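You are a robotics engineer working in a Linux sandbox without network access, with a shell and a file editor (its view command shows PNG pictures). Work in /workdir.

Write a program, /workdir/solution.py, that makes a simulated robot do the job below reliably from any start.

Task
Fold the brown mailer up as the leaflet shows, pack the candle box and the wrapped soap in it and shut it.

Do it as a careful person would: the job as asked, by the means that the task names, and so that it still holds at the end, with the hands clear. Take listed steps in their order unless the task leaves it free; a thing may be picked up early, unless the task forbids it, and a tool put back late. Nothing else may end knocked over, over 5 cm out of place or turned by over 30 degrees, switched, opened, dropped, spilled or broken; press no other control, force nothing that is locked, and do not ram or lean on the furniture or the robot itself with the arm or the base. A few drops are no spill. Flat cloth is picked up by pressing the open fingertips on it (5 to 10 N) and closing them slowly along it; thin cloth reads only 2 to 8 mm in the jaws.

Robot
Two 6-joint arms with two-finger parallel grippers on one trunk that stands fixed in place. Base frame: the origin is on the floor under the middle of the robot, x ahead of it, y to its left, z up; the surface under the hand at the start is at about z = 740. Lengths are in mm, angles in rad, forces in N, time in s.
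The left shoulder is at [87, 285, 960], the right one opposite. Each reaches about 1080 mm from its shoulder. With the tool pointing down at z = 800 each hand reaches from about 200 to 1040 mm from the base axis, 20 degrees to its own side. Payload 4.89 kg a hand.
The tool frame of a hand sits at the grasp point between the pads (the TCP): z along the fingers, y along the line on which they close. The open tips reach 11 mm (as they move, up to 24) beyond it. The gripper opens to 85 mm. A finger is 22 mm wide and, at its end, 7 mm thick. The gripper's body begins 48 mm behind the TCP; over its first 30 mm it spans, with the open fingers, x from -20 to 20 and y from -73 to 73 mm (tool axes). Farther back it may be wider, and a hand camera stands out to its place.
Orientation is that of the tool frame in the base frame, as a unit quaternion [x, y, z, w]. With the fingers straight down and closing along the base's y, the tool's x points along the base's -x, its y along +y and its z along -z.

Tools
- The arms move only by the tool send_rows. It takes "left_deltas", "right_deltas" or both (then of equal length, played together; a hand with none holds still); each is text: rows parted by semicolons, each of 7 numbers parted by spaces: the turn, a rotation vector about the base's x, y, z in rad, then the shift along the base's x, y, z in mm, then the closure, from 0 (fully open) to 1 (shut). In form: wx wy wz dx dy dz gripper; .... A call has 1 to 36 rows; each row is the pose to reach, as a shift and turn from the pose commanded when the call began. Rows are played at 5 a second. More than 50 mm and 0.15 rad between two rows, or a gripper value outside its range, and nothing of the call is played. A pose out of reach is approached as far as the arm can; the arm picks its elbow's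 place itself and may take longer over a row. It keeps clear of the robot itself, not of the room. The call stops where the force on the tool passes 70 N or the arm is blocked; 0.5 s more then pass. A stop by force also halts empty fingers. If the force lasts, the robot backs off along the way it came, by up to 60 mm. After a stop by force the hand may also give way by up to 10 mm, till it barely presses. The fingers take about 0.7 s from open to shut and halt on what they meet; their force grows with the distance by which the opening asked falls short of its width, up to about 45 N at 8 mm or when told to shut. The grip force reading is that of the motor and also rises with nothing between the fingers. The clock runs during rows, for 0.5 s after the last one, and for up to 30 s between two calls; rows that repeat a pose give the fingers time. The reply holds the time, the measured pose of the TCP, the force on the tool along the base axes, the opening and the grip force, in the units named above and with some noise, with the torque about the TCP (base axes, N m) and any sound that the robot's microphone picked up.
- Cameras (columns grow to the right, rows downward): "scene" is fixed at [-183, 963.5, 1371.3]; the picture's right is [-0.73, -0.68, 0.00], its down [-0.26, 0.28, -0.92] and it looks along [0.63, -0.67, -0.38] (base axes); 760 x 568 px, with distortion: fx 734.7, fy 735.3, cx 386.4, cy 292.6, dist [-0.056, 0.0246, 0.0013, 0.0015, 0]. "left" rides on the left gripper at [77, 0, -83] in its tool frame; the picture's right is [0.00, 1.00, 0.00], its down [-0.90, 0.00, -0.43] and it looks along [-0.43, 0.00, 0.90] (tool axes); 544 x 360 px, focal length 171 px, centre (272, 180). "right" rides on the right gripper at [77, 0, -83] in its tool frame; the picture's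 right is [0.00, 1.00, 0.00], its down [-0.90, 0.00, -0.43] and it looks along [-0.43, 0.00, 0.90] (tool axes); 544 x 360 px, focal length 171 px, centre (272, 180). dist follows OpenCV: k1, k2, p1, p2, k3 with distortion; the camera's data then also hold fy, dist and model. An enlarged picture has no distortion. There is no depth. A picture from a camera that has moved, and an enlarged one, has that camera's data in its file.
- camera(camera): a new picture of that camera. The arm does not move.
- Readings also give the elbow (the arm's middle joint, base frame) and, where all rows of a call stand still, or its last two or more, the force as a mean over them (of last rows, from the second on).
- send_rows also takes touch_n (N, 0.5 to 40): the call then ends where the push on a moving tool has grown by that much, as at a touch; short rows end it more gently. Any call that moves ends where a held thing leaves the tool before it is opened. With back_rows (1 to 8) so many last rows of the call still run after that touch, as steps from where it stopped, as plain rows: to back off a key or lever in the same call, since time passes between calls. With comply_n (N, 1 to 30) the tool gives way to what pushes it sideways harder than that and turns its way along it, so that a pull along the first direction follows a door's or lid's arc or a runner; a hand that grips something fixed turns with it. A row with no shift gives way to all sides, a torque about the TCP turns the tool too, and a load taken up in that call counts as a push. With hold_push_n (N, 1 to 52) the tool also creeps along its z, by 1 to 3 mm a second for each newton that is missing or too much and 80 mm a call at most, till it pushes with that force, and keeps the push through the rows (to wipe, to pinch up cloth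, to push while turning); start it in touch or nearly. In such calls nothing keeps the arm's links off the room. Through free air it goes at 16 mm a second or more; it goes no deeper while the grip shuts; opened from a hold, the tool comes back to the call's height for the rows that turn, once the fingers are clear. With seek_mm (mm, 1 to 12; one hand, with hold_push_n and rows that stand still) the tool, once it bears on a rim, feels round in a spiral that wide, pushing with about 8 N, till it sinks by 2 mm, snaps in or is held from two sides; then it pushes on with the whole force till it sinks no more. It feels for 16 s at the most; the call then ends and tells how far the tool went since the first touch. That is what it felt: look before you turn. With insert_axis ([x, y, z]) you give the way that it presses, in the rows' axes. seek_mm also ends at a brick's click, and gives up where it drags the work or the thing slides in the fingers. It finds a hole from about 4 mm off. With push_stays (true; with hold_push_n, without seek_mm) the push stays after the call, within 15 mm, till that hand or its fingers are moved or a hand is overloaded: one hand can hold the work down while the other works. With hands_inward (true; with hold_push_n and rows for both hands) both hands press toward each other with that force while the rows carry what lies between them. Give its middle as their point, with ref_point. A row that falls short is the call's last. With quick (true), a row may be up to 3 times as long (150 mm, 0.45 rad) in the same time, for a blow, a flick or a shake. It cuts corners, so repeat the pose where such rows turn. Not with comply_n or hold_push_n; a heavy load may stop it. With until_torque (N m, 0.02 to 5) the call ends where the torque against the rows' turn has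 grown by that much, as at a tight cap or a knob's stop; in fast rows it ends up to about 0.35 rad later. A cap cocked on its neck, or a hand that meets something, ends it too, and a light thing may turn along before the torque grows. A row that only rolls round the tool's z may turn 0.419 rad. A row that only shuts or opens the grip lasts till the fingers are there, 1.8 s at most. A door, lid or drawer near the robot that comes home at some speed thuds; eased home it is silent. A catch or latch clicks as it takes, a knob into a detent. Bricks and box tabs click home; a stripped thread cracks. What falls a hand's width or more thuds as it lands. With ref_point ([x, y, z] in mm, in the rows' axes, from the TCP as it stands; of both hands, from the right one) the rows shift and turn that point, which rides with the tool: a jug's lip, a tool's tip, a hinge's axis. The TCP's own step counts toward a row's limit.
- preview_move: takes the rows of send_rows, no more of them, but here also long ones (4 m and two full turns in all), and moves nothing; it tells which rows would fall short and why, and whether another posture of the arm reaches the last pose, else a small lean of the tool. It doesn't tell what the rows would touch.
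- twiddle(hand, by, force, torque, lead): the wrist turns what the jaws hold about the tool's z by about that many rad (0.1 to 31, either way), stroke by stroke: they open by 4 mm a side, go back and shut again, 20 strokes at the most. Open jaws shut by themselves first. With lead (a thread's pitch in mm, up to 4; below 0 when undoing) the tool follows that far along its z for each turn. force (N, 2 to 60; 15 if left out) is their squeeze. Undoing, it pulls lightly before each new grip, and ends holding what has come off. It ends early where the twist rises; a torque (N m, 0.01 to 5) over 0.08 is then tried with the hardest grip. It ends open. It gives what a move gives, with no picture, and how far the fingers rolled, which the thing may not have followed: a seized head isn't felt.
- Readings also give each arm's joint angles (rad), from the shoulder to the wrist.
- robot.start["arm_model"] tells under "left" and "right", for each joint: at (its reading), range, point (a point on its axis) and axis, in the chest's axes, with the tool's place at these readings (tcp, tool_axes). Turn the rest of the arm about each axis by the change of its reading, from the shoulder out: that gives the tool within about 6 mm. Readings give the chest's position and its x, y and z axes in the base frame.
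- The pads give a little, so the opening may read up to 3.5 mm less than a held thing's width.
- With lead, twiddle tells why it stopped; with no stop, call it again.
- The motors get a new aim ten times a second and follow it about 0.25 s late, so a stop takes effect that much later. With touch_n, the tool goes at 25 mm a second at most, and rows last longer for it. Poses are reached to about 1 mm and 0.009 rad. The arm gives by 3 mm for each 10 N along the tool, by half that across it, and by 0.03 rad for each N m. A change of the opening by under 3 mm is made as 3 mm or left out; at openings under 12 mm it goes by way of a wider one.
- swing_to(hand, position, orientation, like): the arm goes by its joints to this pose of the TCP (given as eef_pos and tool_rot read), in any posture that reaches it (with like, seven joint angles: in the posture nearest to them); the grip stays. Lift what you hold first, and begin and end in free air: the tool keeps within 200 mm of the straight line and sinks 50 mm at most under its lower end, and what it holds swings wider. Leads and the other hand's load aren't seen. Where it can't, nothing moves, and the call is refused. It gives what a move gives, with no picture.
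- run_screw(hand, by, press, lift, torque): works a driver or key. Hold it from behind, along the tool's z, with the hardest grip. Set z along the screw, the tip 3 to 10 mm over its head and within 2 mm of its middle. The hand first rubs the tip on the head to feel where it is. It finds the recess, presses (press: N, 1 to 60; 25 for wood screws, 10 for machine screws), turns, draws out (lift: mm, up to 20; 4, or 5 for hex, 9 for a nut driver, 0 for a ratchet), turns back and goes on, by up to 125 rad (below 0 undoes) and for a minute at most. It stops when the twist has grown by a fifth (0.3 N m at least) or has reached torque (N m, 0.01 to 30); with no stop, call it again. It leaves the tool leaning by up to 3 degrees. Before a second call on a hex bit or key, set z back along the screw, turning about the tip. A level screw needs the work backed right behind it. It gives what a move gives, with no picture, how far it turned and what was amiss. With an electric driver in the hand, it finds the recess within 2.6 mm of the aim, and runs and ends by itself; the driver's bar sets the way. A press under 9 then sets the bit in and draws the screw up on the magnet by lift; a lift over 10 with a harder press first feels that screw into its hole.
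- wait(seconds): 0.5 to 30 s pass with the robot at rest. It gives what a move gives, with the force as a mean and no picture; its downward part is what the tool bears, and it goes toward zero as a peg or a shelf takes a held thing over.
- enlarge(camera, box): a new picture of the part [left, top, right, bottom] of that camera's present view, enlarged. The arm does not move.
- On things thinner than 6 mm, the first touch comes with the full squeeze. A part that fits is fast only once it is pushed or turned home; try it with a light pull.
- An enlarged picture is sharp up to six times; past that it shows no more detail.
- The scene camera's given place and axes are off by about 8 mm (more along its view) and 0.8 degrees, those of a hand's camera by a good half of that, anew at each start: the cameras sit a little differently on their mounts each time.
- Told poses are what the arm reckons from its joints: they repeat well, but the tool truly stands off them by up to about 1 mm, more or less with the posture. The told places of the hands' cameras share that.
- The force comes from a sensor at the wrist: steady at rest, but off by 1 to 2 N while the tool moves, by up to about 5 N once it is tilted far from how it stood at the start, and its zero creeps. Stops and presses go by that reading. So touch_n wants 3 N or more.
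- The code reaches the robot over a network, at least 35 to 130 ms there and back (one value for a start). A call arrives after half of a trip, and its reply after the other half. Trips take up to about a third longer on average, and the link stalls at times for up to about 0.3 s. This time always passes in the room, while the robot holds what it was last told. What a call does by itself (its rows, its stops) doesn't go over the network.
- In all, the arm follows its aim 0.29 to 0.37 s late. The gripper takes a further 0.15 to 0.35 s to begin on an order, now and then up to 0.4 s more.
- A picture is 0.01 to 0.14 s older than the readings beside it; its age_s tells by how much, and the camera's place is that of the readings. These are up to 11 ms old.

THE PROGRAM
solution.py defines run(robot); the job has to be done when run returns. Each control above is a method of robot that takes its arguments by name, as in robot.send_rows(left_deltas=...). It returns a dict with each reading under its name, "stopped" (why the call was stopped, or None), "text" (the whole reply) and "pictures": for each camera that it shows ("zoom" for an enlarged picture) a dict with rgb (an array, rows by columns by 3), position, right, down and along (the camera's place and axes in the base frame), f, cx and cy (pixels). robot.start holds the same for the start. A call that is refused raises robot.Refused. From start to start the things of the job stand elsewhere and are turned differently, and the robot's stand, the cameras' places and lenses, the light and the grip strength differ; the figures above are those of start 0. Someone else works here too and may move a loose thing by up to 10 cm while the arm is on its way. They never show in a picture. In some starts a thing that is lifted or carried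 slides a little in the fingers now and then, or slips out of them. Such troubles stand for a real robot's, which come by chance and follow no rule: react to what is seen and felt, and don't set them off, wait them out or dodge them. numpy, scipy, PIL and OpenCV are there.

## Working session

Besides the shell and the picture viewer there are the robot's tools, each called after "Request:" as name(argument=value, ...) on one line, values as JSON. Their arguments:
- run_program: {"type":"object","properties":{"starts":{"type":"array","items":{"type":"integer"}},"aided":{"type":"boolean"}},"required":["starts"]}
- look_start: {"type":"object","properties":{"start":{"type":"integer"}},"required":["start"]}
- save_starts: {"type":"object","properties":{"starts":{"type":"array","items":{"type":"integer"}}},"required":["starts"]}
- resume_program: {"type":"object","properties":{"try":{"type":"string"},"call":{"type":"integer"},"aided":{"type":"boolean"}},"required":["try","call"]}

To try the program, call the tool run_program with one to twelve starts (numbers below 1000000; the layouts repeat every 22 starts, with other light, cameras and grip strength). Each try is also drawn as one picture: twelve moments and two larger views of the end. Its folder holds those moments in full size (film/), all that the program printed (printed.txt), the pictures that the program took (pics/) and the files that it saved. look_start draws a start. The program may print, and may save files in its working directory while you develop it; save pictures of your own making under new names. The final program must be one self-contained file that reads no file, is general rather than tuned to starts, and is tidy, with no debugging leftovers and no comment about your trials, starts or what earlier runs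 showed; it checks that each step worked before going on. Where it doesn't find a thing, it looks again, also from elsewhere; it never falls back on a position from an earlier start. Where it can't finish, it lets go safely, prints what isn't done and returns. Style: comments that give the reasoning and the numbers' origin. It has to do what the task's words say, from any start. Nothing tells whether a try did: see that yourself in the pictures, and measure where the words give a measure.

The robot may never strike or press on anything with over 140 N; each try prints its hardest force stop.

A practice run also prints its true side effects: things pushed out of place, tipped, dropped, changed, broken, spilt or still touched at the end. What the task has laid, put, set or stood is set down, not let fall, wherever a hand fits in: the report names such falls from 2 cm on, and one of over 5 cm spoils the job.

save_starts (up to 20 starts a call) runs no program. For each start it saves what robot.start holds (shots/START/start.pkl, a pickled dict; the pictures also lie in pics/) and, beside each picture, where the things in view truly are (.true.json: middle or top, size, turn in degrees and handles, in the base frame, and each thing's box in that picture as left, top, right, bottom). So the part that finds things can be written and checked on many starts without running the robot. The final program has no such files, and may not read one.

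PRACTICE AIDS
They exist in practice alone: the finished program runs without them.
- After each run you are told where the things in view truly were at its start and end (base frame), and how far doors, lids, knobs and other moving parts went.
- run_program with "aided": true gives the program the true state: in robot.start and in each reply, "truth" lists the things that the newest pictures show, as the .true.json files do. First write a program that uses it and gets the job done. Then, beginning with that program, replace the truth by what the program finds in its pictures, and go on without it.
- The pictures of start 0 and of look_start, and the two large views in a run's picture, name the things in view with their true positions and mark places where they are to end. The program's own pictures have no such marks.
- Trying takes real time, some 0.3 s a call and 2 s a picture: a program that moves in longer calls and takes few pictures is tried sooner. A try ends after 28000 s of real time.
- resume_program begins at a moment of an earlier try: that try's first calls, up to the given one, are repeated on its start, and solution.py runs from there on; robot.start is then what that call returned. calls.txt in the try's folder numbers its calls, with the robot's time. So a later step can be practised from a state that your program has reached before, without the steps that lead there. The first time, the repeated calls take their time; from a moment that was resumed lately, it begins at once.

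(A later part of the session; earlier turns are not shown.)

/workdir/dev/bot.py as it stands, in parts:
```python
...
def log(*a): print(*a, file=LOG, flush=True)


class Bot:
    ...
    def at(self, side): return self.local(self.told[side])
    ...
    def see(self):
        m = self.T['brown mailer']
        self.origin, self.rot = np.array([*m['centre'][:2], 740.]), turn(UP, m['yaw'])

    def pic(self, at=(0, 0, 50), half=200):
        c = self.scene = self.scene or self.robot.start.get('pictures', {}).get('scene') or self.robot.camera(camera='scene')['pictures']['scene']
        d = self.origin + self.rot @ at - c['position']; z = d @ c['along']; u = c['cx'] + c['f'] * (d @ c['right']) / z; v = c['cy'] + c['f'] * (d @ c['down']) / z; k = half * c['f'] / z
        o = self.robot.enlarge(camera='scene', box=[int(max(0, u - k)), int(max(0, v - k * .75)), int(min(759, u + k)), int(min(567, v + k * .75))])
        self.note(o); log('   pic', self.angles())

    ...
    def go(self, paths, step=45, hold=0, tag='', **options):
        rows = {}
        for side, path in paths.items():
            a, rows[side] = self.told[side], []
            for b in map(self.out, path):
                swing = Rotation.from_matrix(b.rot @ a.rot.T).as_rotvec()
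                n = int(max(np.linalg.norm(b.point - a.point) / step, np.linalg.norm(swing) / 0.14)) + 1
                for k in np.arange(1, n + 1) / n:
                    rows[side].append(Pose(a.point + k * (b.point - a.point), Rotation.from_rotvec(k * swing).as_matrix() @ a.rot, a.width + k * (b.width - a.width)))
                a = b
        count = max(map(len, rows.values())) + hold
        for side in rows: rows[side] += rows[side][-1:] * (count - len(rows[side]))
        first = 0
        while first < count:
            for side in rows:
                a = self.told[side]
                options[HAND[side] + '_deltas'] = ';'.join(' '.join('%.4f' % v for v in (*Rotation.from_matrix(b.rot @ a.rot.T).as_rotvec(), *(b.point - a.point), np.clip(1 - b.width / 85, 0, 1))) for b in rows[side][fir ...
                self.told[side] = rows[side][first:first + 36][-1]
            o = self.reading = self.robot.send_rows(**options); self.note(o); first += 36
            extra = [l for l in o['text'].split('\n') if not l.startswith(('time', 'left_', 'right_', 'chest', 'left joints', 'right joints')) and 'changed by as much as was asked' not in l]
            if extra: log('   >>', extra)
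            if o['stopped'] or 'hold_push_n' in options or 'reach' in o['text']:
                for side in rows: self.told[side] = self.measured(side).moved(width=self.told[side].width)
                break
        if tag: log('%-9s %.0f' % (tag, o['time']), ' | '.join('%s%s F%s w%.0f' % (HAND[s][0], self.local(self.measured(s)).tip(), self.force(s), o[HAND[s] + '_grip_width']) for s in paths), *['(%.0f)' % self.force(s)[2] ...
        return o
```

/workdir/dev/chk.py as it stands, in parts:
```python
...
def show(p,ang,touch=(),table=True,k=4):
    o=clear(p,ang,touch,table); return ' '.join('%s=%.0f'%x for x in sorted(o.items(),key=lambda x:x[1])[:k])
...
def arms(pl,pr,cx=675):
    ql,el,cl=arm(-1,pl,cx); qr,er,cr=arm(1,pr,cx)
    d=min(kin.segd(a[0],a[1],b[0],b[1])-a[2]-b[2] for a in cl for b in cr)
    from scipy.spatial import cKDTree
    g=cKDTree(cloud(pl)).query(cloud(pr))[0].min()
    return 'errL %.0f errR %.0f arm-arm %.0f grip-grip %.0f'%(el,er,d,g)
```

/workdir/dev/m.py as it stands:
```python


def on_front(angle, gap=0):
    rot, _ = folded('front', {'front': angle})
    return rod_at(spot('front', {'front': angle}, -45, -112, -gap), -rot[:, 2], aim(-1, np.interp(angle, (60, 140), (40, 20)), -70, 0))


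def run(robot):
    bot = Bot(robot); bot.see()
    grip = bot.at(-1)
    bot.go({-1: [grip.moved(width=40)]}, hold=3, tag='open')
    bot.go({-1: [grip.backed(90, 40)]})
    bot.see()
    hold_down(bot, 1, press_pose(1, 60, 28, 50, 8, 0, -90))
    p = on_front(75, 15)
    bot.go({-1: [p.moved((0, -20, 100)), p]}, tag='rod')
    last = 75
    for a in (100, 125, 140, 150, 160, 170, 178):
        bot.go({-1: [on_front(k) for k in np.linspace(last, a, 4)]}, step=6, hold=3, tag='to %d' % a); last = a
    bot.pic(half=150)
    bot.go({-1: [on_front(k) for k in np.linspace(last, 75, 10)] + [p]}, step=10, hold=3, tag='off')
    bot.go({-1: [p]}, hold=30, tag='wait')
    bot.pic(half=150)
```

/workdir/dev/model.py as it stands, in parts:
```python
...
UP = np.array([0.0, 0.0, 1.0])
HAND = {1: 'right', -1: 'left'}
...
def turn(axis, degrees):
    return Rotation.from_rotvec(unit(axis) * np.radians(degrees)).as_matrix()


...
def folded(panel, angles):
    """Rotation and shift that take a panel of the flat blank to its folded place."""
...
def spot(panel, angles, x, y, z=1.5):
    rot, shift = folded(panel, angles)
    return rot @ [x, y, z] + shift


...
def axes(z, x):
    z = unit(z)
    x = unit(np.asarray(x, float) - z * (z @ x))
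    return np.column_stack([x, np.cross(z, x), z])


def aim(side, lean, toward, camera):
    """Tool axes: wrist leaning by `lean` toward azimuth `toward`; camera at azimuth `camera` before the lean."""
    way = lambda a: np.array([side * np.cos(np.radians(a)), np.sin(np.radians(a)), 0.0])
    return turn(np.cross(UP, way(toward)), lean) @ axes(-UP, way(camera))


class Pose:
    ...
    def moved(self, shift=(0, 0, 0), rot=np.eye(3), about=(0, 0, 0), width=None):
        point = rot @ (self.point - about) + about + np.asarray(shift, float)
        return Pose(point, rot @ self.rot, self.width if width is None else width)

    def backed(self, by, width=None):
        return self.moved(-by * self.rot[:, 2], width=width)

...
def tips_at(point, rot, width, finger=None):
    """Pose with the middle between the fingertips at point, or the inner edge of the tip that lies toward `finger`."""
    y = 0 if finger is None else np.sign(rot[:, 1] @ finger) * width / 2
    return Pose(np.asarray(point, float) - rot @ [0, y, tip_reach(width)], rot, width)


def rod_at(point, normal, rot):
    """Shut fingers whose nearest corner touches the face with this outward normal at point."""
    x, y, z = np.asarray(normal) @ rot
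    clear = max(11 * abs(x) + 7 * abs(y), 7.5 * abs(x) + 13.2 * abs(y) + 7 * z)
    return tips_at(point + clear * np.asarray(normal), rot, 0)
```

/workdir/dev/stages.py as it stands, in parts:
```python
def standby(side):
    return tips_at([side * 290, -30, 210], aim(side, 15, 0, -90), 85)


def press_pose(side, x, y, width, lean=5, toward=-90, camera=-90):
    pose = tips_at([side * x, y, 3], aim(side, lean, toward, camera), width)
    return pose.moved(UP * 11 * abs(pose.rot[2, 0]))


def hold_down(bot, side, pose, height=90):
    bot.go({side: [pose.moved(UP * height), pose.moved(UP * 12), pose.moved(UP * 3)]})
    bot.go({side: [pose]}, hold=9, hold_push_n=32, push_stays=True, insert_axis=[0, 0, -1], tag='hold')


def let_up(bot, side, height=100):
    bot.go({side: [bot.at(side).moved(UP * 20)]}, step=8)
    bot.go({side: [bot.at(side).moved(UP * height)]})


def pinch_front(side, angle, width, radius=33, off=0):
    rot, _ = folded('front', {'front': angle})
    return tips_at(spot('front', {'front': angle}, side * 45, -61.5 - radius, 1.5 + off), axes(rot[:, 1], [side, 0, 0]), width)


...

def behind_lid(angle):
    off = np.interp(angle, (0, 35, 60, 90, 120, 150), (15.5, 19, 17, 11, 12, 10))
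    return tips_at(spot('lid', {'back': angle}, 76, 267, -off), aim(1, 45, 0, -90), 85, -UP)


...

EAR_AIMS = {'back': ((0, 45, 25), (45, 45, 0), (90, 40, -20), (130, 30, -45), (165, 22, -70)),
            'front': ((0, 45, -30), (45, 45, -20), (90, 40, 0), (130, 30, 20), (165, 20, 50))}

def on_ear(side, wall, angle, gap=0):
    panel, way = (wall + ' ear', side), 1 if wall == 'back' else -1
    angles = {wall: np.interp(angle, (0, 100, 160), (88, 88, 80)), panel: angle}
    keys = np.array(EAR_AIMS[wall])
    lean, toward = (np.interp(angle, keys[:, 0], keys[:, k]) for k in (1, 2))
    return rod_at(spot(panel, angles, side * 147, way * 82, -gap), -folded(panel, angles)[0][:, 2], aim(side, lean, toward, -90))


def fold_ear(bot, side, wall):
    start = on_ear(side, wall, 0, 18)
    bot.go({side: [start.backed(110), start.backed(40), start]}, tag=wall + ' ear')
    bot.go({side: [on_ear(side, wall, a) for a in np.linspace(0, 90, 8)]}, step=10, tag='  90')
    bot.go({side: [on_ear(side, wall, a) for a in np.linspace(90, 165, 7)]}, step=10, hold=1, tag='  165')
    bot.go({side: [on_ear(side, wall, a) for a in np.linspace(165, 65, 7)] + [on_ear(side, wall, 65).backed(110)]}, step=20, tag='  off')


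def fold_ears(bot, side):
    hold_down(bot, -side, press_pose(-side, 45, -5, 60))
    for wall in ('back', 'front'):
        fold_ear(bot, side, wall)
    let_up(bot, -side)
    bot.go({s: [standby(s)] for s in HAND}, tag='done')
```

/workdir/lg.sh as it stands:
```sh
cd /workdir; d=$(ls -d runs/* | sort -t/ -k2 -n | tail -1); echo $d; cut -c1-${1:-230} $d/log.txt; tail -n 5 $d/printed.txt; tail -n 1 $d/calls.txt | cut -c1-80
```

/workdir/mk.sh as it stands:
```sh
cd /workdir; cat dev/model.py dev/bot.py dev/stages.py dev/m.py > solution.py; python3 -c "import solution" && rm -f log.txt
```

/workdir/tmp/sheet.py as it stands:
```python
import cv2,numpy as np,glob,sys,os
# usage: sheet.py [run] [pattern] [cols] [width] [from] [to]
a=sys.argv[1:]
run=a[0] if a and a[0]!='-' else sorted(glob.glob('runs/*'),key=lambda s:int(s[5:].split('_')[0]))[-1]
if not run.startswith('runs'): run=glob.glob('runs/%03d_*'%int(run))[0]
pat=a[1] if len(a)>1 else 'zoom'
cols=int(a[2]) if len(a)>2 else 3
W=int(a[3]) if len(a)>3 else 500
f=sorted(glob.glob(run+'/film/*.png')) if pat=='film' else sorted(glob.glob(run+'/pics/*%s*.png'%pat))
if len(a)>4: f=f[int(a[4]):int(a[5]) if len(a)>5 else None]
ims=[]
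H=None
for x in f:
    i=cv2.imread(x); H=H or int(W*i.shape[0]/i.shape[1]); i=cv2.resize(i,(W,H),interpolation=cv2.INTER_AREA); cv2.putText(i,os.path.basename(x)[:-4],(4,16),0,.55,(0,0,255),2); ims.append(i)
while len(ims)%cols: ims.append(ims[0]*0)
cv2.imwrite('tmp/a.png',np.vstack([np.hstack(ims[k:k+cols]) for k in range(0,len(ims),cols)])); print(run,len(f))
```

Request:
resume_program(try="018_start2", call=28, aided=true)

```text
start 2: the program ran to its end; ended at 105 s after 17 calls; force stops 0; side effects: farm mailer is still touched; picture: runs/019_start2/film.png
truly, at the start (base frame, mm): brown mailer middle [634.0, -88.0, 741.0], turned -100.0 degrees; candle box middle [610.0, 306.0, 749.0], turned 125.0 degrees; brown mailer inside top [638.0, -89.0, 743.0], turned -100.0 degrees; wrapped soap middle [623.0, -494.0, 750.0], turned 11.0 degrees; brown mailer left front ear middle [567.0, 59.0, 741.0], turned to -0.0 degrees (shut 90.0, open 0.0); brown mailer right inner wall middle [597.0, -294.0, 741.0], turned to 0.0 degrees (shut 90.0, open 0.0); brown mailer right wall top middle [603.0, -260.0, 741.0], turned to 0.0 degrees (shut 90.0, open 0.0); brown mailer right front ear middle [520.0, -202.0, 741.0], turned to -0.0 degrees (shut 90.0, open 0.0); brown mailer right outer wall middle [609.0, -226.0, 741.0], turned to 0.0 degrees (shut 90.0, open 0.0); brown mailer left wall top middle [665.0, 84.0, 741.0], turned to 0.0 degrees (shut 90.0, open 0.0); brown mailer left outer wall middle [658.0, 50.0, 741.0], turned to 0.0 degrees (shut 90.0, open 0.0); brown mailer left inner wall middle [671.0, 118.0, 741.0], turned to 0.0 degrees (shut 90.0, open 0.0); brown mailer front wall middle [542.0, -72.0, 741.0], turned to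 0.0 degrees (shut 90.0, open 0.0); brown mailer right back ear middle [701.0, -234.0, 741.0], turned to 0.0 degrees (shut 90.0, open 0.0); brown mailer left back ear middle [747.0, 26.0, 741.0], turned to 0.0 degrees (shut 90.0, open 0.0); brown mailer back wall middle [726.0, -104.0, 741.0], turned to -0.0 degrees (shut 90.0, open 0.0)
truly, at the end (base frame, mm): brown mailer middle [563.0, 8.0, 741.0], turned -91.0 degrees; candle box middle [610.0, 306.0, 749.0], turned 125.0 degrees; brown mailer inside top [567.0, 8.0, 743.0], turned -91.0 degrees; wrapped soap middle [623.0, -494.0, 750.0], turned 11.0 degrees; brown mailer front wall middle [504.0, 9.0, 773.0], turned to 94.7 degrees (shut 90.0, open 0.0); brown mailer right outer wall middle [560.0, -132.0, 742.0], turned to 0.1 degrees (shut 90.0, open 0.0); brown mailer right back ear middle [652.0, -126.0, 742.0], turned to 0.1 degrees (shut 90.0, open 0.0); brown mailer back wall middle [656.0, 6.0, 742.0], turned to 0.0 degrees (shut 90.0, open 0.0); brown mailer left front ear middle [487.0, 134.0, 773.0], turned to -42.3 degrees (shut 90.0, open 0.0); brown mailer right wall top middle [560.0, -167.0, 742.0], turned to 0.0 degrees (shut 90.0, open 0.0); brown mailer right front ear middle [483.0, -116.0, 773.0], turned to -42.3 degrees (shut 90.0, open 0.0); brown mailer right inner wall middle [559.0, -201.0, 742.0], turned to 0.0 degrees (shut 90.0, open 0.0); brown mailer left outer wall middle [565.0, 148.0, 742.0], turned to 0.0 degrees (shut 90.0, open 0.0); brown mailer right lid wing middle [746.0, -116.0, 742.0], turned to 0.0 degrees (shut 90.0, open 0.0); brown mailer lid middle [747.0, 4.0, 742.0], turned to -0.0 degrees (shut 90.0, open 0.0); brown mailer left wall top middle [566.0,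 182.0, 742.0], turned to 0.0 degrees (shut 90.0, open 0.0)
truly, parts that move: brown mailer left front ear turns from 90 (shut) to 0 (open) degrees: -0 at the start, -78.9 to -0 on the way, -42.3 at the end; brown mailer right inner wall turns from 90 (shut) to 0 (open) degrees: 0 at the start, 0 to 0 on the way, 0 at the end; brown mailer right wall top turns from 90 (shut) to 0 (open) degrees: 0 at the start, 0 to 0 on the way, 0 at the end; brown mailer right front ear turns from 90 (shut) to 0 (open) degrees: -0 at the start, -78.9 to 0.1 on the way, -42.3 at the end; brown mailer right outer wall turns from 90 (shut) to 0 (open) degrees: 0 at the start, 0 to 0.1 on the way, 0.1 at the end; brown mailer left wall top turns from 90 (shut) to 0 (open) degrees: 0 at the start, 0 to 0 on the way, 0 at the end; brown mailer left outer wall turns from 90 (shut) to 0 (open) degrees: 0 at the start, 0 to 0 on the way, 0 at the end; brown mailer left inner wall turns from 90 (shut) to 0 (open) degrees: 0 at the start, 0 to 0 on the way, -0 at the end
```

```bash
sh /workdir/lg.sh; cd /workdir; python3 tmp/sheet.py - zoom 2 640
```

```text
runs/019_start2
open      67 l[-45. -70.  43.] F[ 1. -1. -0.] w40 (0)  M[559   1 742] -90 t0 FW=75
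hold      73 r[58. 30. -1.] F[-1. -4. 32.] w53 (-2)  M[561   8 741] -90 t0 FW=74
rod       76 l[-45. -99.  41.] F[ 1. -1. -2.] w0 (32)  M[561   8 741] -90 t0 FW=74
to 100    80 l[-45. -60.  50.] F[ 1. -2. -1.] w0 (31)  M[561   8 741] -90 t0 FW=97
to 125    82 l[-44. -37.  43.] F[ 1. -4. -1.] w0 (31)  M[561   8 741] -90 t0 FW=123
to 140    84 l[-44. -26.  35.] F[ 1. -7.  1.] w0 (31)  M[562   8 741] -91 t0 FW=137 LFE=-5 RFE=-5
to 150    86 l[-45. -20.  30.] F[ -0. -10.   6.] w0 (31)  M[563   8 741] -91 t0 FW=145 LFE=-23 RFE=-23
to 160    88 l[-45. -16.  21.] F[-0. -8.  7.] w0 (31)  M[563   8 741] -91 t0 FW=157 LFE=-64 RFE=-64
to 170    90 l[-45. -14.  18.] F[ -1. -14.  18.] w0 (32)  M[563   8 741] -91 t0 FW=161 LFE=-78 RFE=-78
to 178    93 l[-45. -14.  17.] F[ -2. -20.  30.] w0 (32)  M[563   8 741] -91 t0 FW=162 LFE=-79 RFE=-79
   pic M[563   8 741] -91 t0 FW=162 LFE=-79 RFE=-79
off       98 l[-45. -99.  40.] F[ 2. -0. -2.] w0 (33)  M[563   8 741] -91 t0 FW=95 LFE=-42 RFE=-42
wait      105 l[-45. -99.  40.] F[ 1. -0. -2.] w0 (33)  M[563   8 741] -91 t0 FW=95 LFE=-42 RFE=-42
   pic M[563   8 741] -91 t0 FW=95 LFE=-42 RFE=-42
45 105.0 s enlarge
runs/019_start2 2
```

View /workdir/tmp/a.png

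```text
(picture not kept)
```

```bash
cd /workdir
python3 - <<'E'
s=open('dev/model.py').read()
s+='''

def finger_at(point, normal, rot, width, finger):
    """One open finger, the one toward `finger`, touching the face with this outward normal at point."""
    x, y, z = np.asarray(normal) @ rot
    y *= -np.sign(rot[:, 1] @ finger)
    clear = max(11 * abs(x) + max(0, 7 * y), 7.5 * abs(x) + 13.2 * y + 7 * z)
    return tips_at(point + clear * np.asarray(normal), rot, width, finger)
'''
open('dev/model.py','w').write(s)
s=open('dev/stages.py').read()
a=s.index("def behind_lid"); b=s.index("EAR_AIMS")
s=s[:a]+'''def behind_lid(angle, y=267):
    rot = aim(1, 50, 0, np.interp(angle, (55, 110), (-90, -180)))
    if angle < 75:
        return tips_at(spot('lid', {'back': angle}, 78, y, -np.interp(angle, (0, 30, 75), (21, 23, 17))), rot, 0)
    return rod_at(spot('lid', {'back': angle}, np.interp(y, (112, 267), (30, 72)), y, 0), -folded('back', {'back': angle})[0][:, 2], rot)


def fold_back(bot):
    grip = bot.at(-1)
    start = behind_lid(7.8)
    bot.go({-1: [grip.moved(rot=turn((0, -1, 0), 10.5), about=(-241, 0, 0))], 1: [start.moved((60, 15, 100)), start.moved((45, 15, 0))]}, step=30, tag='rolled')
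    bot.go({1: [start.moved((20, 0, 0)), start]}, step=15, tag='rod')
    bot.go({-1: [grip]}, step=8, tag='down')
    bot.go({-1: [grip.moved(width=40)]}, hold=3, tag='open')
    bot.go({-1: [grip.backed(90, 40)]})
    hold_down(bot, -1, press_pose(-1, 50, -10, 70))
    bot.go({1: [behind_lid(a) for a in np.linspace(8, 100, 12)]}, step=20, hold=1, tag='100')
    bot.go({1: [behind_lid(a) for a in np.linspace(100, 42, 6)]}, step=20, tag='42')
    let_up(bot, -1)
    hold_down(bot, -1, press_pose(-1, 205, 0, 85, 25, 0, 0))
    bot.go({1: [behind_lid(a) for a in np.linspace(42, 112, 9)]}, step=20, hold=1, tag='112')
    bot.go({1: [behind_lid(a, y) for a, y in zip(np.linspace(112, 122, 4), np.linspace(267, 112, 4))]}, step=12, hold=1, tag='slid')
    bot.go({1: [behind_lid(a, 112) for a in np.linspace(122, 140, 4)]}, step=5, hold=2, tag='140')
    bot.go({1: [behind_lid(a, 112) for a in np.linspace(140, 158, 4)]}, step=5, hold=3, tag='158')
    bot.go({1: [behind_lid(a, 112) for a in np.linspace(158, 80, 10)] + [behind_lid(80, 112).moved((0, 30, 0)), behind_lid(80, 112).moved((160, 40, 100))]}, step=25, tag='80')
    let_up(bot, -1)
    bot.go({s: [standby(s)] for s in HAND}, tag='done')


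'''+s[b:]
s=s.replace("np.interp(angle, (0, 100, 160), (88, 88, 80))","np.interp(angle, (-30, 0, 90, 150), (80, 88, 86, 70))").replace("start = on_ear(side, wall, 0, 18)","start = on_ear(side, wall, -25, 10)").replace("np.linspace(0, 90, 8)]}, step=10, tag='  90')","np.linspace(-25, 90, 10)]}, step=10, tag='  90')")
s+='''

def side_angles(side, outer, rolled):
    return {('outer', side): outer, ('top', side): rolled / 2, ('inner', side): rolled / 2}


def pinch_side(side, outer, rolled, width, radius=33, off=0, y=-25):
    angles = side_angles(side, outer, rolled)
    rot, _ = folded(('inner', side), angles)
    return tips_at(spot(('inner', side), angles, side * (178 + radius), y, 1.5 + off), axes(-side * rot[:, 0], [0, -1, 0]), width)


def astride(side, outer, rolled, lean, gap=0, y=-5):
    angles = side_angles(side, outer, rolled)
    point, normal = spot(('inner', side), angles, side * 220, y, -gap), -folded(('inner', side), angles)[0][:, 2]
    width = np.clip((110.5 - side * point[0]) / np.cos(np.radians(lean)), 8, 85) if outer > 85 else 65
    return finger_at(point, normal, aim(side, lean, 0, -90), width, [-side, 0, 0])


ROLL = ((45, 48, 40), (60, 55, 38), (75, 65, 35), (86, 80, 30), (90, 95, 23), (90, 110, 15), (90, 125, 8), (90, 140, 3), (90, 155, 0), (90, 170, 0))


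def grip_front(bot, side, angle=78):
    bot.go({side: [pinch_front(side, 85, 60).backed(100), pinch_front(side, 85, 60, 36)]})
    bot.go({side: [pinch_front(side, 85, 0, 34)]}, hold=5)
    bot.go({side: [pinch_front(side, 90, 0, 32)]}, hold=1, tag='grip')


def fold_side(bot, side, pivot):
    grip = bot.at(-side)
    rot = aim(side, 35, 0, -90)
    lifted = lambda a: tips_at(spot(('inner', side), side_angles(side, a, 0), side * 238.5, -25, 0) + 12 * rot[:, 2], rot, 85, -UP)
    start = lifted(7)
    tilt = np.degrees(34 / (238 + pivot))
    bot.go({-side: [grip.moved(rot=turn((0, -side, 0), tilt), about=(-side * pivot, 0, 0))], side: [start.moved((side * 30, 0, 100)), start.moved((side * 30, 0, 0))]}, step=30, tag='rolled')
    bot.go({side: [start]}, step=10, tag='under')
    bot.go({-side: [grip]}, step=6, tag='down')
    bot.go({side: [lifted(a) for a in np.linspace(7, 50, 7)]}, step=12, tag='50')
    bot.go({side: [pinch_side(side, 54, 0, w, 34 + w * 13 / 85, w / 2 - 1.5) for w in (85, 70, 55, 40, 25, 12)] + [pinch_side(side, 54, 0, 0, 34)]}, step=8, hold=4, tag='pinch')
    bot.go({side: [pinch_side(side, a, b, 0) for a, b in zip(np.linspace(54, 25, 8), np.linspace(0, 108, 8))]}, step=8, hold=1, tag='crease')
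    bot.go({side: [pinch_side(side, a, b, 0) for a, b in zip(np.linspace(25, 85, 6), np.linspace(108, 45, 6))]}, step=8, hold=1, tag='raise')
    bot.go({side: [pinch_side(side, a, 50, 0) for a in np.linspace(85, 45, 4)]}, step=8, tag='rest')
    bot.go({side: [pinch_side(side, 45, 50, 40)]}, hold=3)
    bot.go({side: [pinch_side(side, 45, 50, 40).backed(50)]}, tag='free')
    bot.pic(half=170)
    start = astride(side, *ROLL[0], gap=20)
    bot.go({side: [start.moved((0, 0, 50)), start]})
    for part in (ROLL[:4], ROLL[4:6], ROLL[6:8], ROLL[8:]):
        bot.go({side: [astride(side, *k) for k in part]}, step=4, hold=2, tag='roll %d' % part[-1][1])
    shut = astride(side, 90, 180, 0)
    bot.go({side: [tips_at([side * 104.9, -5, 24], shut.rot, 0)]}, step=3, hold=6, tag='squeeze')
    bot.pic(half=170)
    bot.go({side: [bot.at(side).moved(width=40)]}, hold=3, tag='open')
    bot.go({side: [bot.at(side).backed(90)]}, tag='off')
'''
open('dev/stages.py','w').write(s)
E
cat > tmp/t.py <<'E'
import sys; sys.path.insert(0,'dev')
from chk import *
exec(open('dev/stages.py').read())
for a,y in ((8,267),(40,267),(70,267),(76,267),(100,267),(112,267),(117,190),(122,112),(140,112),(152,112),(100,112),(80,112)):
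    p=behind_lid(a,y); A={'front':75,'back':a,('back ear',1):-35 if a>150 else 0}
    print('lid',a,y,show(p,A,('tuck','lid','back')),'|',arms(press_pose(-1,205,0,85,25,0,0),p))
B={'front':90,'back':80,**{(w+' ear',s):85 for w in('front','back') for s in(1,-1)}}
H=pinch_front(-1,90,0,32)
for o,r in ((54,0),(40,54),(25,108),(55,76),(85,45)):
    p=pinch_side(1,o,r,3); print('pinch',o,r,show(p,{**B,**side_angles(1,o,r)},(('inner',1),)),'|',arms(H,p))
for k in ROLL:
    p=astride(1,*k); print('roll',k,'w%.0f'%p.width,show(p,{**B,**side_angles(1,*k[:2])},(('inner',1),('outer',1))),'|',arms(H,p))
E
python3 tmp/t.py
```

```text
lid 8 267 tuck(pad)=-1 table=2 tuck=11 lid(pad)=15 | errL 0 errR 0 arm-arm 419 grip-grip 339
lid 40 267 tuck(pad)=-1 tuck=11 lid(pad)=20 lid=27 | errL 0 errR 0 arm-arm 409 grip-grip 329
lid 70 267 tuck(pad)=2 tuck=13 lid(pad)=18 wingR=27 | errL 0 errR 0 arm-arm 394 grip-grip 298
lid 76 267 tuck(pad)=-1 tuck=9 lid(pad)=19 wingR=29 | errL 0 errR 0 arm-arm 385 grip-grip 286
lid 100 267 tuck(pad)=0 tuck=15 lid(pad)=16 wingR=29 | errL 0 errR 0 arm-arm 373 grip-grip 272
lid 112 267 tuck(pad)=-0 lid(pad)=18 tuck=19 wingR=31 | errL 0 errR 0 arm-arm 368 grip-grip 269
lid 117 190 lid=-1 wingR=-1 tuck=-1 lid(pad)=0 | errL 0 errR 0 arm-arm 325 grip-grip 236
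lid 122 112 wingR=-1 lid=-1 back(pad)=-0 lid(pad)=3 | errL 0 errR 0 arm-arm 297 grip-grip 223
lid 140 112 back(pad)=0 lid(pad)=3 lid=6 wingR=7 | errL 0 errR 0 arm-arm 295 grip-grip 222
lid 152 112 back(pad)=0 lid(pad)=4 back earR=12 lid=14 | errL 0 errR 0 arm-arm 294 grip-grip 221
lid 100 112 lid=-1 tuck=-1 wingR=-1 back(pad)=-0 | errL 0 errR 0 arm-arm 300 grip-grip 224
lid 80 112 lid=-1 wingR=-1 lid(pad)=-1 back(pad)=-1 | errL 0 errR 0 arm-arm 303 grip-grip 224
pinch 54 0 innerR(pad)=-0 innerR=11 topR=33 outerR=40 | errL 0 errR 0 arm-arm 205 grip-grip 152
pinch 40 54 innerR(pad)=-0 innerR=11 topR=32 outerR=38 | errL 0 errR 0 arm-arm 102 grip-grip 71
pinch 25 108 innerR(pad)=-0 front earR=11 innerR=11 front=22 | errL 0 errR 0 arm-arm -60 grip-grip 1
pinch 55 76 innerR(pad)=-0 innerR=11 front earR=21 front=30 | errL 0 errR 0 arm-arm -73 grip-grip 1
pinch 85 45 innerR(pad)=-0 innerR=11 topR=32 front=36 | errL 0 errR 0 arm-arm -72 grip-grip 1
roll (45, 48, 40) w65 innerR(pad)=-0 innerR=29 topR=42 outerR(pad)=48 | errL 0 errR 0 arm-arm 227 grip-grip 145
roll (60, 55, 38) w65 innerR(pad)=-0 innerR=34 topR=36 outerR(pad)=37 | errL 0 errR 0 arm-arm 192 grip-grip 112
roll (75, 65, 35) w65 innerR(pad)=0 outerR(pad)=19 topR=19 back earR=35 | errL 0 errR 0 arm-arm 154 grip-grip 79
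roll (86, 80, 30) w49 outerR(pad)=-1 innerR(pad)=0 topR=2 front earR=5 | errL 0 errR 0 arm-arm 119 grip-grip 53
roll (90, 95, 23) w53 front earR=-1 innerR(pad)=-0 outerR(pad)=1 back earR=6 | errL 0 errR 0 arm-arm 103 grip-grip 46
roll (90, 110, 15) w49 front earR=-1 innerR(pad)=-0 outerR(pad)=1 back earR=5 | errL 0 errR 0 arm-arm 89 grip-grip 38
roll (90, 125, 8) w44 front earR=-1 innerR(pad)=0 outerR(pad)=1 back earR=4 | errL 0 errR 0 arm-arm 77 grip-grip 30
roll (90, 140, 3) w37 front earR=-1 innerR(pad)=0 outerR(pad)=1 back earR=4 | errL 0 errR 0 arm-arm 70 grip-grip 29
roll (90, 155, 0) w28 front earR=-1 innerR(pad)=0 outerR(pad)=1 topR=2 | errL 0 errR 0 arm-arm 68 grip-grip 36
roll (90, 170, 0) w18 front earR=-1 innerR(pad)=0 outerR(pad)=1 back earR=2 | errL 0 errR 0 arm-arm 73 grip-grip 43
```

```bash
cd /workdir; cat > tmp/t.py <<'E'
import sys; sys.path.insert(0,'dev')
from chk import *
exec(open('dev/stages.py').read())
B={'front':90,'back':80,**{(w+' ear',s):88 for w in('front','back') for s in(1,-1)}}
for s in (1,-1):
  for lean,x in ((20,45),(30,35),(40,25)):
    H=tips_at([-s*x,-61.5,38],aim(-s,lean,0,0),3)
    print(s,lean,x,show(H,{**B,**side_angles(-s,90,180)},('front',)))
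    for o,r in ((10,105),(25,108),(75,45)):
      print('    ',o,r,[arms(*((H,pinch_side(s,o,r,3))[::s]),cx=cx)[14:] for cx in (520,680)],show(pinch_side(s,o,r,3),{**B,**side_angles(s,o,r)},(('inner',s),),k=3))
E
python3 tmp/t.py
```

```text
1 20 45 front(pad)=-0 front=7 innerL=23 topL=24
     10 105 ['arm-arm 88 grip-grip 78', 'arm-arm 88 grip-grip 78'] innerR(pad)=-0 innerR=11 front earR=17
     25 108 ['arm-arm -13 grip-grip 6', 'arm-arm -13 grip-grip 6'] innerR(pad)=-0 innerR=11 front earR=12
     75 45 ['arm-arm 30 grip-grip 37', 'arm-arm 31 grip-grip 37'] innerR(pad)=-0 innerR=11 topR=32
1 30 35 front(pad)=-0 front=2 innerL=24 topL=24
     10 105 ['arm-arm 111 grip-grip 92', 'arm-arm 111 grip-grip 92'] innerR(pad)=-0 innerR=11 front earR=17
     25 108 ['arm-arm 17 grip-grip 18', 'arm-arm 17 grip-grip 18'] innerR(pad)=-0 innerR=11 front earR=12
     75 45 ['arm-arm 73 grip-grip 52', 'arm-arm 73 grip-grip 52'] innerR(pad)=-0 innerR=11 topR=32
1 40 25 front(pad)=-0 front=2 innerL=21 topL=21
     10 105 ['arm-arm 123 grip-grip 101', 'arm-arm 123 grip-grip 101'] innerR(pad)=-0 innerR=11 front earR=17
     25 108 ['arm-arm 48 grip-grip 33', 'arm-arm 48 grip-grip 33'] innerR(pad)=-0 innerR=11 front earR=12
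     75 45 ['arm-arm 86 grip-grip 62', 'arm-arm 86 grip-grip 62'] innerR(pad)=-0 innerR=11 topR=32
-1 20 45 front(pad)=-0 front=7 innerR=23 topR=24
     10 105 ['arm-arm 88 grip-grip 78', 'arm-arm 88 grip-grip 78'] innerL(pad)=-0 innerL=11 front earL=17
     25 108 ['arm-arm -13 grip-grip 6', 'arm-arm -13 grip-grip 6'] innerL(pad)=-0 innerL=11 front earL=12
     75 45 ['arm-arm 30 grip-grip 37', 'arm-arm 31 grip-grip 37'] innerL(pad)=-0 innerL=11 topL=32
-1 30 35 front(pad)=-0 front=2 innerR=24 topR=24
     10 105 ['arm-arm 111 grip-grip 92', 'arm-arm 111 grip-grip 92'] innerL(pad)=-0 innerL=11 front earL=17
     25 108 ['arm-arm 17 grip-grip 18', 'arm-arm 17 grip-grip 18'] innerL(pad)=-0 innerL=11 front earL=12
     75 45 ['arm-arm 73 grip-grip 52', 'arm-arm 73 grip-grip 52'] innerL(pad)=-0 innerL=11 topL=32
-1 40 25 front(pad)=-0 front=2 innerR=21 topR=21
     10 105 ['arm-arm 123 grip-grip 101', 'arm-arm 123 grip-grip 101'] innerL(pad)=-0 innerL=11 front earL=17
     25 108 ['arm-arm 48 grip-grip 33', 'arm-arm 48 grip-grip 33'] innerL(pad)=-0 innerL=11 front earL=12
     75 45 ['arm-arm 86 grip-grip 62', 'arm-arm 86 grip-grip 62'] innerL(pad)=-0 innerL=11 topL=32
```

```bash
cd /workdir; python3 - <<'E'
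s=open('dev/stages.py').read()
s=s.replace("    rot = aim(1, 50, 0, np.interp(angle, (55, 110), (-90, -180)))","    rot = aim(1, np.interp(y, (112, 267), (40, 50)), np.interp(y, (112, 190, 267), (25, 25, 0)), np.interp(angle, (55, 110), (-90, -180)))")
s=s.replace("bot.go({1: [behind_lid(a, 112) for a in np.linspace(158, 80, 10)] + [behind_lid(80, 112).moved((0, 30, 0)), behind_lid(80, 112).moved((160, 40, 100))]}, step=25, tag='80')",
"bot.go({1: [behind_lid(a, 112) for a in np.linspace(158, 115, 5)] + [behind_lid(115, 112).moved((40, 70, 10)), behind_lid(115, 112).moved((190, 70, 100))]}, step=20, tag='80')")
a=s.index("def grip_front"); b=s.index("def fold_side")
s=s[:a]+'''def grip_front(bot, side):
    pose = lambda y, w: tips_at([side * 45, y, 38], aim(side, 25, 0, 0), w)
    bot.go({side: [pose(-66, 60).backed(100), pose(-66, 60)]})
    bot.go({side: [pose(-62, 0)]}, hold=5)
    bot.go({side: [pose(-61.5, 0).moved(-2 * UP)]}, hold=1, tag='grip')


'''+s[b:]
s=s.replace("zip(np.linspace(54, 25, 8), np.linspace(0, 108, 8))","zip(np.linspace(54, 10, 8), np.linspace(0, 108, 8))").replace("zip(np.linspace(25, 85, 6), np.linspace(108, 45, 6))","zip(np.linspace(10, 72, 6), np.linspace(108, 46, 6))").replace("np.linspace(85, 45, 4)]}, step=8, tag='rest'","np.linspace(72, 40, 4)]}, step=8, tag='rest'").replace("pinch_side(side, 45, 50, 40)","pinch_side(side, 40, 50, 40)").replace("ROLL = ((45, 48, 40),","ROLL = ((38, 48, 40),")
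open('dev/stages.py','w').write(s)
E
cat > dev/m.py <<'E'


def run(robot):
    bot = Bot(robot); bot.see()
    fold_back(bot); bot.pic(); bot.see()
    fold_ears(bot, 1); bot.pic(); bot.see()
    fold_ears(bot, -1); bot.pic()
E
sh mk.sh
```

```text
(no output)
```

Request:
resume_program(try="018_start2", call=28, aided=true)

```text
start 2: the program ran to its end; ended at 203 s after 51 calls; force stops 0; side effects: none; picture: runs/020_start2/film.png
truly, at the start (base frame, mm): brown mailer middle [634.0, -88.0, 741.0], turned -100.0 degrees; candle box middle [610.0, 306.0, 749.0], turned 125.0 degrees; brown mailer inside top [638.0, -89.0, 743.0], turned -100.0 degrees; wrapped soap middle [623.0, -494.0, 750.0], turned 11.0 degrees; brown mailer left front ear middle [567.0, 59.0, 741.0], turned to -0.0 degrees (shut 90.0, open 0.0); brown mailer right inner wall middle [597.0, -294.0, 741.0], turned to 0.0 degrees (shut 90.0, open 0.0); brown mailer right wall top middle [603.0, -260.0, 741.0], turned to 0.0 degrees (shut 90.0, open 0.0); brown mailer right front ear middle [520.0, -202.0, 741.0], turned to -0.0 degrees (shut 90.0, open 0.0); brown mailer right outer wall middle [609.0, -226.0, 741.0], turned to 0.0 degrees (shut 90.0, open 0.0); brown mailer left wall top middle [665.0, 84.0, 741.0], turned to 0.0 degrees (shut 90.0, open 0.0); brown mailer left outer wall middle [658.0, 50.0, 741.0], turned to 0.0 degrees (shut 90.0, open 0.0); brown mailer left inner wall middle [671.0, 118.0, 741.0], turned to 0.0 degrees (shut 90.0, open 0.0); brown mailer front wall middle [542.0, -72.0, 741.0], turned to 0.0 degrees (shut 90.0, open 0.0); brown mailer right back ear middle [701.0, -234.0, 741.0], turned to 0.0 degrees (shut 90.0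, open 0.0); brown mailer left back ear middle [747.0, 26.0, 741.0], turned to 0.0 degrees (shut 90.0, open 0.0); brown mailer back wall middle [726.0, -104.0, 741.0], turned to -0.0 degrees (shut 90.0, open 0.0)
truly, at the end (base frame, mm): brown mailer middle [565.0, 5.0, 745.0], turned -87.0 degrees; candle box middle [610.0, 306.0, 749.0], turned 125.0 degrees; brown mailer inside top [569.0, 5.0, 746.0], turned -87.0 degrees; wrapped soap middle [623.0, -494.0, 750.0], turned 11.0 degrees; brown mailer right inner wall middle [575.0, -204.0, 746.0], turned to 0.0 degrees (shut 90.0, open 0.0); brown mailer left inner wall middle [555.0, 213.0, 745.0], turned to 0.1 degrees (shut 90.0, open 0.0); brown mailer right wall top middle [574.0, -170.0, 745.0], turned to 0.0 degrees (shut 90.0, open 0.0); brown mailer left wall top middle [557.0, 179.0, 745.0], turned to -0.2 degrees (shut 90.0, open 0.0); brown mailer right front ear middle [524.0, -106.0, 787.0], turned to 83.3 degrees (shut 90.0, open 0.0); brown mailer left front ear middle [513.0, 110.0, 787.0], turned to 83.5 degrees (shut 90.0, open 0.0); brown mailer right outer wall middle [572.0, -135.0, 745.0], turned to 0.2 degrees (shut 90.0, open 0.0); brown mailer left outer wall middle [558.0, 144.0, 745.0], turned to 0.1 degrees (shut 90.0, open 0.0); brown mailer right back ear middle [663.0, -123.0, 742.0], turned to 0.0 degrees (shut 90.0, open 0.0); brown mailer left back ear middle [650.0, 141.0, 742.0], turned to 0.6 degrees (shut 90.0, open 0.0); brown mailer front wall middle [493.0, 1.0, 778.0], turned to 65.7 degrees (shut 90.0, open 0.0); brown mailer right lid wing middle [756.0, -107.0, 742.0], turned to -0.1 degrees (shut 90.0, open 0.0)
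truly, parts that move: brown mailer left front ear turns from 90 (shut) to 0 (open) degrees: -0 at the start, -1.1 to 160.7 on the way, 83.5 at the end; brown mailer right inner wall turns from 90 (shut) to 0 (open) degrees: 0 at the start, 0 to 0 on the way, 0 at the end; brown mailer right wall top turns from 90 (shut) to 0 (open) degrees: 0 at the start, 0 to 0 on the way, 0 at the end; brown mailer right front ear turns from 90 (shut) to 0 (open) degrees: -0 at the start, -1.1 to 159.7 on the way, 83.3 at the end; brown mailer right outer wall turns from 90 (shut) to 0 (open) degrees: 0 at the start, 0 to 0.7 on the way, 0.2 at the end; brown mailer left wall top turns from 90 (shut) to 0 (open) degrees: 0 at the start, -0.2 to 1.8 on the way, -0.2 at the end; brown mailer left outer wall turns from 90 (shut) to 0 (open) degrees: 0 at the start, 0 to 2.1 on the way, 0.1 at the end; brown mailer left inner wall turns from 90 (shut) to 0 (open) degrees: 0 at the start, 0 to 1.5 on the way, 0.1 at the end
```

```bash
sh /workdir/lg.sh; cd /workdir; python3 tmp/sheet.py - zoom 3 520
```

```text
runs/020_start2
rolled    68 l[-55. -68.  73.] F[ 1. -1. -2.] w3 | r[123. 283.   6.] F[-0.  1.  1.] w0  M[561   4 779] -90 t11 FW=76 LOW=2 LWT=2
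rod       70 r[ 78. 268.   6.] F[-0.  0.  1.] w0 (-2)  M[561   4 779] -90 t11 FW=76 LOW=2 LWT=2
down      71 l[-45. -68.  41.] F[-1. -1.  5.] w3 (0)  M[562   1 746] -90 t4 FW=83
open      74 l[-45. -68.  43.] F[ 1.  0. -1.] w40 (0)  M[562   2 746] -90 t4 BW=2 FW=75
hold      82 l[-50.  -8.   3.] F[-1. -7. 31.] w72 (0)  M[563   4 741] -88 t0 BW=5 FW=74 L=3
100       88 r[ 72.  40. 207.] F[-1.  1.  1.] w0 (31)  M[564   5 741] -87 t0 BW=3 FW=74
42        91 r[ 78. 229. 122.] F[-0. -0.  1.] w0 (31)  M[564   4 741] -87 t0 BW=3 FW=74
   >> ['stopped in row 3 (left hand): the held thing left the tool; the commanded pose is now the measured one']
hold      100 l[-205.    1.    6.] F[ 0. -4. 32.] w86 (0)  M[564   4 742] -87 t0 BW=3 FW=74
112       106 r[ 73.  -2. 197.] F[-0.  0.  1.] w0 (32)  M[564   4 742] -87 t0 BW=3 FW=74
slid      110 r[30. 44. 50.] F[ 0. -0.  1.] w0 (32)  M[564   5 742] -87 t0 BW=3 FW=74
140       112 r[30. 29. 42.] F[-0. -0.  1.] w0 (32)  M[564   5 742] -87 t0 BW=3 FW=74
158       115 r[30. 18. 29.] F[0. 0. 1.] w0 (32)  M[564   5 742] -87 t0 BW=3 FW=74
80        119 r[220. 120. 152.] F[-0. -0.  0.] w0 (32)  M[564   5 742] -87 t0 BW=3 FW=74
done      125 r[290. -29. 209.] F[0. 1. 0.] w85 | l[-290.  -31.  199.] F[-0.  0. -1.] w85  M[565   5 745] -87 t3 FW=74
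   pic M[565   5 745] -87 t3 FW=74
hold      130 l[-44.  -5.   3.] F[-1. -3. 31.] w62 (0)  M[565   4 741] -87 t0 BW=4 FW=74
back ear  133 r[132. 104.  15.] F[-0.  0.  1.] w0 (32)  M[565   4 741] -87 t0 BW=4 FW=74
  90      137 r[113.  21.  25.] F[-0.  0.  0.] w0 (31)  M[565   4 741] -87 t0 BW=4 FW=74
  165     141 r[67. 49. 29.] F[ 1. -0.  0.] w0 (31)  M[565   4 741] -87 t0 BW=4 FW=74
  off     144 r[206.  18. 104.] F[-0.  0.  0.] w0 (31)  M[565   4 741] -87 t0 BW=4 FW=74
front ear 146 r[ 133. -105.   16.] F[ 0. -0.  1.] w0 (31)  M[565   4 741] -87 t0 BW=4 FW=74
  90      151 r[112. -21.  25.] F[ 1. -0.  0.] w0 (31)  M[565   4 741] -87 t0 BW=4 FW=79 RFE=89
  165     154 r[ 68. -47.  28.] F[1. 1. 1.] w0 (31)  M[565   4 741] -87 t0 BW=4 FW=66 RFE=160
  off     157 r[205. -43. 104.] F[-0.  0. -0.] w0 (31)  M[565   4 741] -87 t0 BW=4 FW=65 RFE=83
   >> ['stopped in row 3 (left hand): the held thing left the tool; the commanded pose is now the measured one']
done      162 r[289. -29. 210.] F[-0.  0. -0.] w85 | l[-290.  -30.  209.] F[-0.  0. -1.] w85  M[565   4 745] -87 t3 FW=65 RFE=83
   pic M[565   4 745] -87 t3 FW=65 RFE=83
hold      168 r[44. -5.  3.] F[ 2. -7. 32.] w62 (-1)  M[565   4 741] -87 t0 BW=4 FW=65 RFE=83
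back ear  170 l[-133.  104.   16.] F[-2.  1. -1.] w0 (32)  M[565   4 741] -87 t0 BW=4 FW=65 RFE=83
  90      176 l[-114.   21.   25.] F[-1. -0. -3.] w0 (32)  M[565   4 741] -87 t0 BW=4 FW=65 RFE=83
  165     179 l[-68.  48.  28.] F[ 1. -1. -1.] w0 (32)  M[565   4 741] -87 t0 BW=4 FW=65 RFE=83
  off     183 l[-207.   18.  104.] F[-1. -0. -3.] w0 (31)  M[565   4 741] -87 t0 BW=4 FW=65 RFE=83
   >> ["left hand out of reach, approached as far as the arm can: row 4 (row 4: the arm would meet the robot's body; short by 16.0 mm and 0.017 rad)"]
front ear 184 l[-200. -128.   94.] F[-1. -1. -4.] w0 (31)  M[565   4 741] -87 t0 BW=4 FW=65 RFE=83
  90      191 l[-113.  -21.   26.] F[-3. -1. -3.] w0 (32)  M[565   5 741] -87 t0 BW=4 FW=79 LFE=88 RFE=83
  165     194 l[-68. -48.  29.] F[-2.  1.  0.] w0 (32)  M[565   5 741] -87 t0 BW=4 FW=66 LFE=161 RFE=83
  off     197 l[-206.  -44.  105.] F[-1. -1. -4.] w0 (31)  M[565   5 741] -87 t0 BW=4 FW=66 LFE=84 RFE=83
   >> ['stopped in row 3 (right hand): the held thing left the tool; the commanded pose is now the measured one']
done      202 r[289. -29. 209.] F[ 0. -0.  0.] w85 | l[-291.  -29.  210.] F[-1. -1. -1.] w85  M[565   5 745] -87 t3 FW=66 LFE=84 RFE=83
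   pic M[565   5 745] -87 t3 FW=66 LFE=84 RFE=83
79 202.5 s enlarge
runs/020_start2 3
```

View /workdir/tmp/a.png

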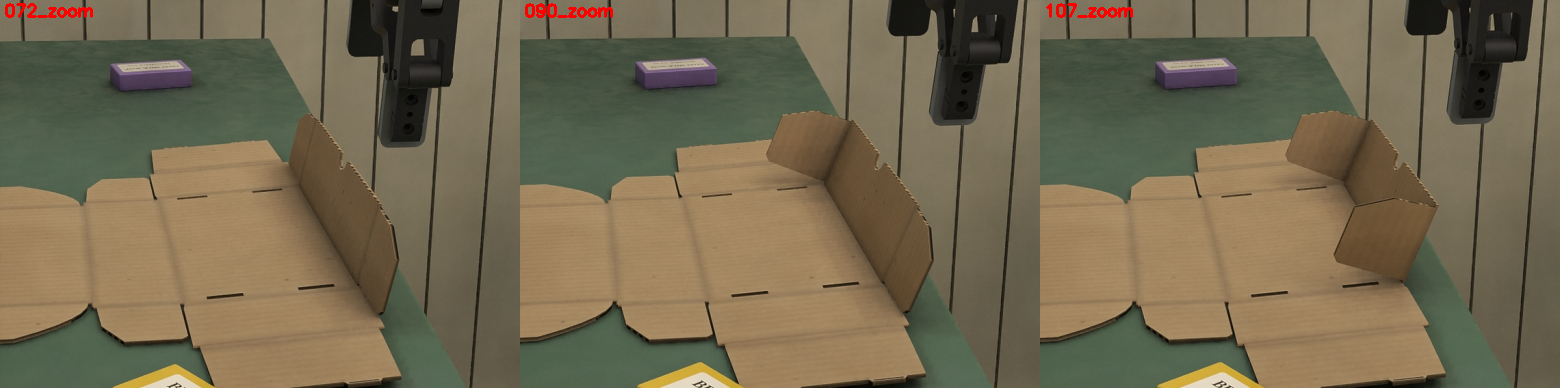

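```bash
cd /workdir; python3 - <<'E'
s=open('dev/stages.py').read()
a=s.index("def behind_lid"); b=s.index("EAR_AIMS")
s=s[:a]+'''def under_tuck(angle, width=85):
    x = np.interp(angle, (7, 40), (68, 58))
    off = np.interp(angle, (7, 40, 60, 90, 112), (18, 26, 21, 11, 12))
    return tips_at(spot('lid', {'back': angle}, x, 267, -off), aim(1, 52, 0, -90), width, -UP)


def on_back(angle, y=112):
    rot = aim(1, np.interp(y, (112, 267), (40, 50)), np.interp(y, (112, 190, 267), (25, 25, 5)), 180)
    return rod_at(spot('lid', {'back': angle}, np.interp(y, (112, 267), (30, 60)), y, 0), -folded('back', {'back': angle})[0][:, 2], rot)


def fold_back(bot):
    grip = bot.at(-1)
    start = under_tuck(6.8)
    bot.go({-1: [grip.moved(rot=turn((0, -1, 0), 10), about=(-241, 0, 0))], 1: [start.moved((70, 15, 100)), start.moved((55, 15, 0))]}, step=30, tag='rolled')
    bot.go({1: [start.moved((25, 0, 0)), start]}, step=15, tag='rod')
    bot.go({-1: [grip]}, step=8, tag='down')
    bot.go({-1: [grip.moved(width=40)]}, hold=3, tag='open')
    bot.go({-1: [grip.backed(90, 40)]})
    hold_down(bot, -1, press_pose(-1, 50, -18, 70, 0))
    bot.go({1: [under_tuck(a) for a in np.linspace(8, 98, 12)]}, step=20, hold=1, tag='100')
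    bot.go({1: [under_tuck(a) for a in np.linspace(98, 42, 6)]}, step=20, tag='42')
    let_up(bot, -1)
    hold_down(bot, -1, press_pose(-1, 205, 0, 85, 25, 0, 0))
    bot.go({1: [under_tuck(a) for a in np.linspace(42, 105, 8)] + [under_tuck(108, 0)]}, step=20, hold=1, tag='108')
    bot.go({1: [on_back(112, 267)]}, step=20, tag='112')
    bot.go({1: [on_back(a, y) for a, y in zip(np.linspace(112, 122, 4), np.linspace(267, 112, 4))]}, step=12, hold=1, tag='slid')
    bot.go({1: [on_back(a) for a in np.linspace(122, 140, 4)]}, step=5, hold=2, tag='140')
    bot.go({1: [on_back(a) for a in np.linspace(140, 158, 4)]}, step=5, hold=3, tag='158')
    bot.go({1: [on_back(a) for a in np.linspace(158, 115, 5)] + [on_back(115).moved((40, 70, 10)), on_back(115).moved((190, 70, 100))]}, step=20, tag='80')
    let_up(bot, -1)
    bot.go({s: [standby(s)] for s in HAND}, tag='done')


'''+s[b:]
s=s.replace("press_pose(-side, 45, -5, 60)","press_pose(-side, 45, -8, 60, 0)").replace("((0, 45, -30), (45, 45, -20)","((0, 40, -30), (45, 40, -20)").replace("bot.go({side: [start.backed(110), start.backed(40), start]}","bot.go({side: [start.backed(30).moved(UP * 80), start.backed(30), start]}")
open('dev/stages.py','w').write(s)
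s=open('dev/bot.py').read()
s=s.replace("if extra: log('   >>', extra)","if extra and 'held thing left' not in extra[0]: log('   >>', extra)")
open('dev/bot.py','w').write(s)
E
sh mk.sh
```

```text
(no output)
```

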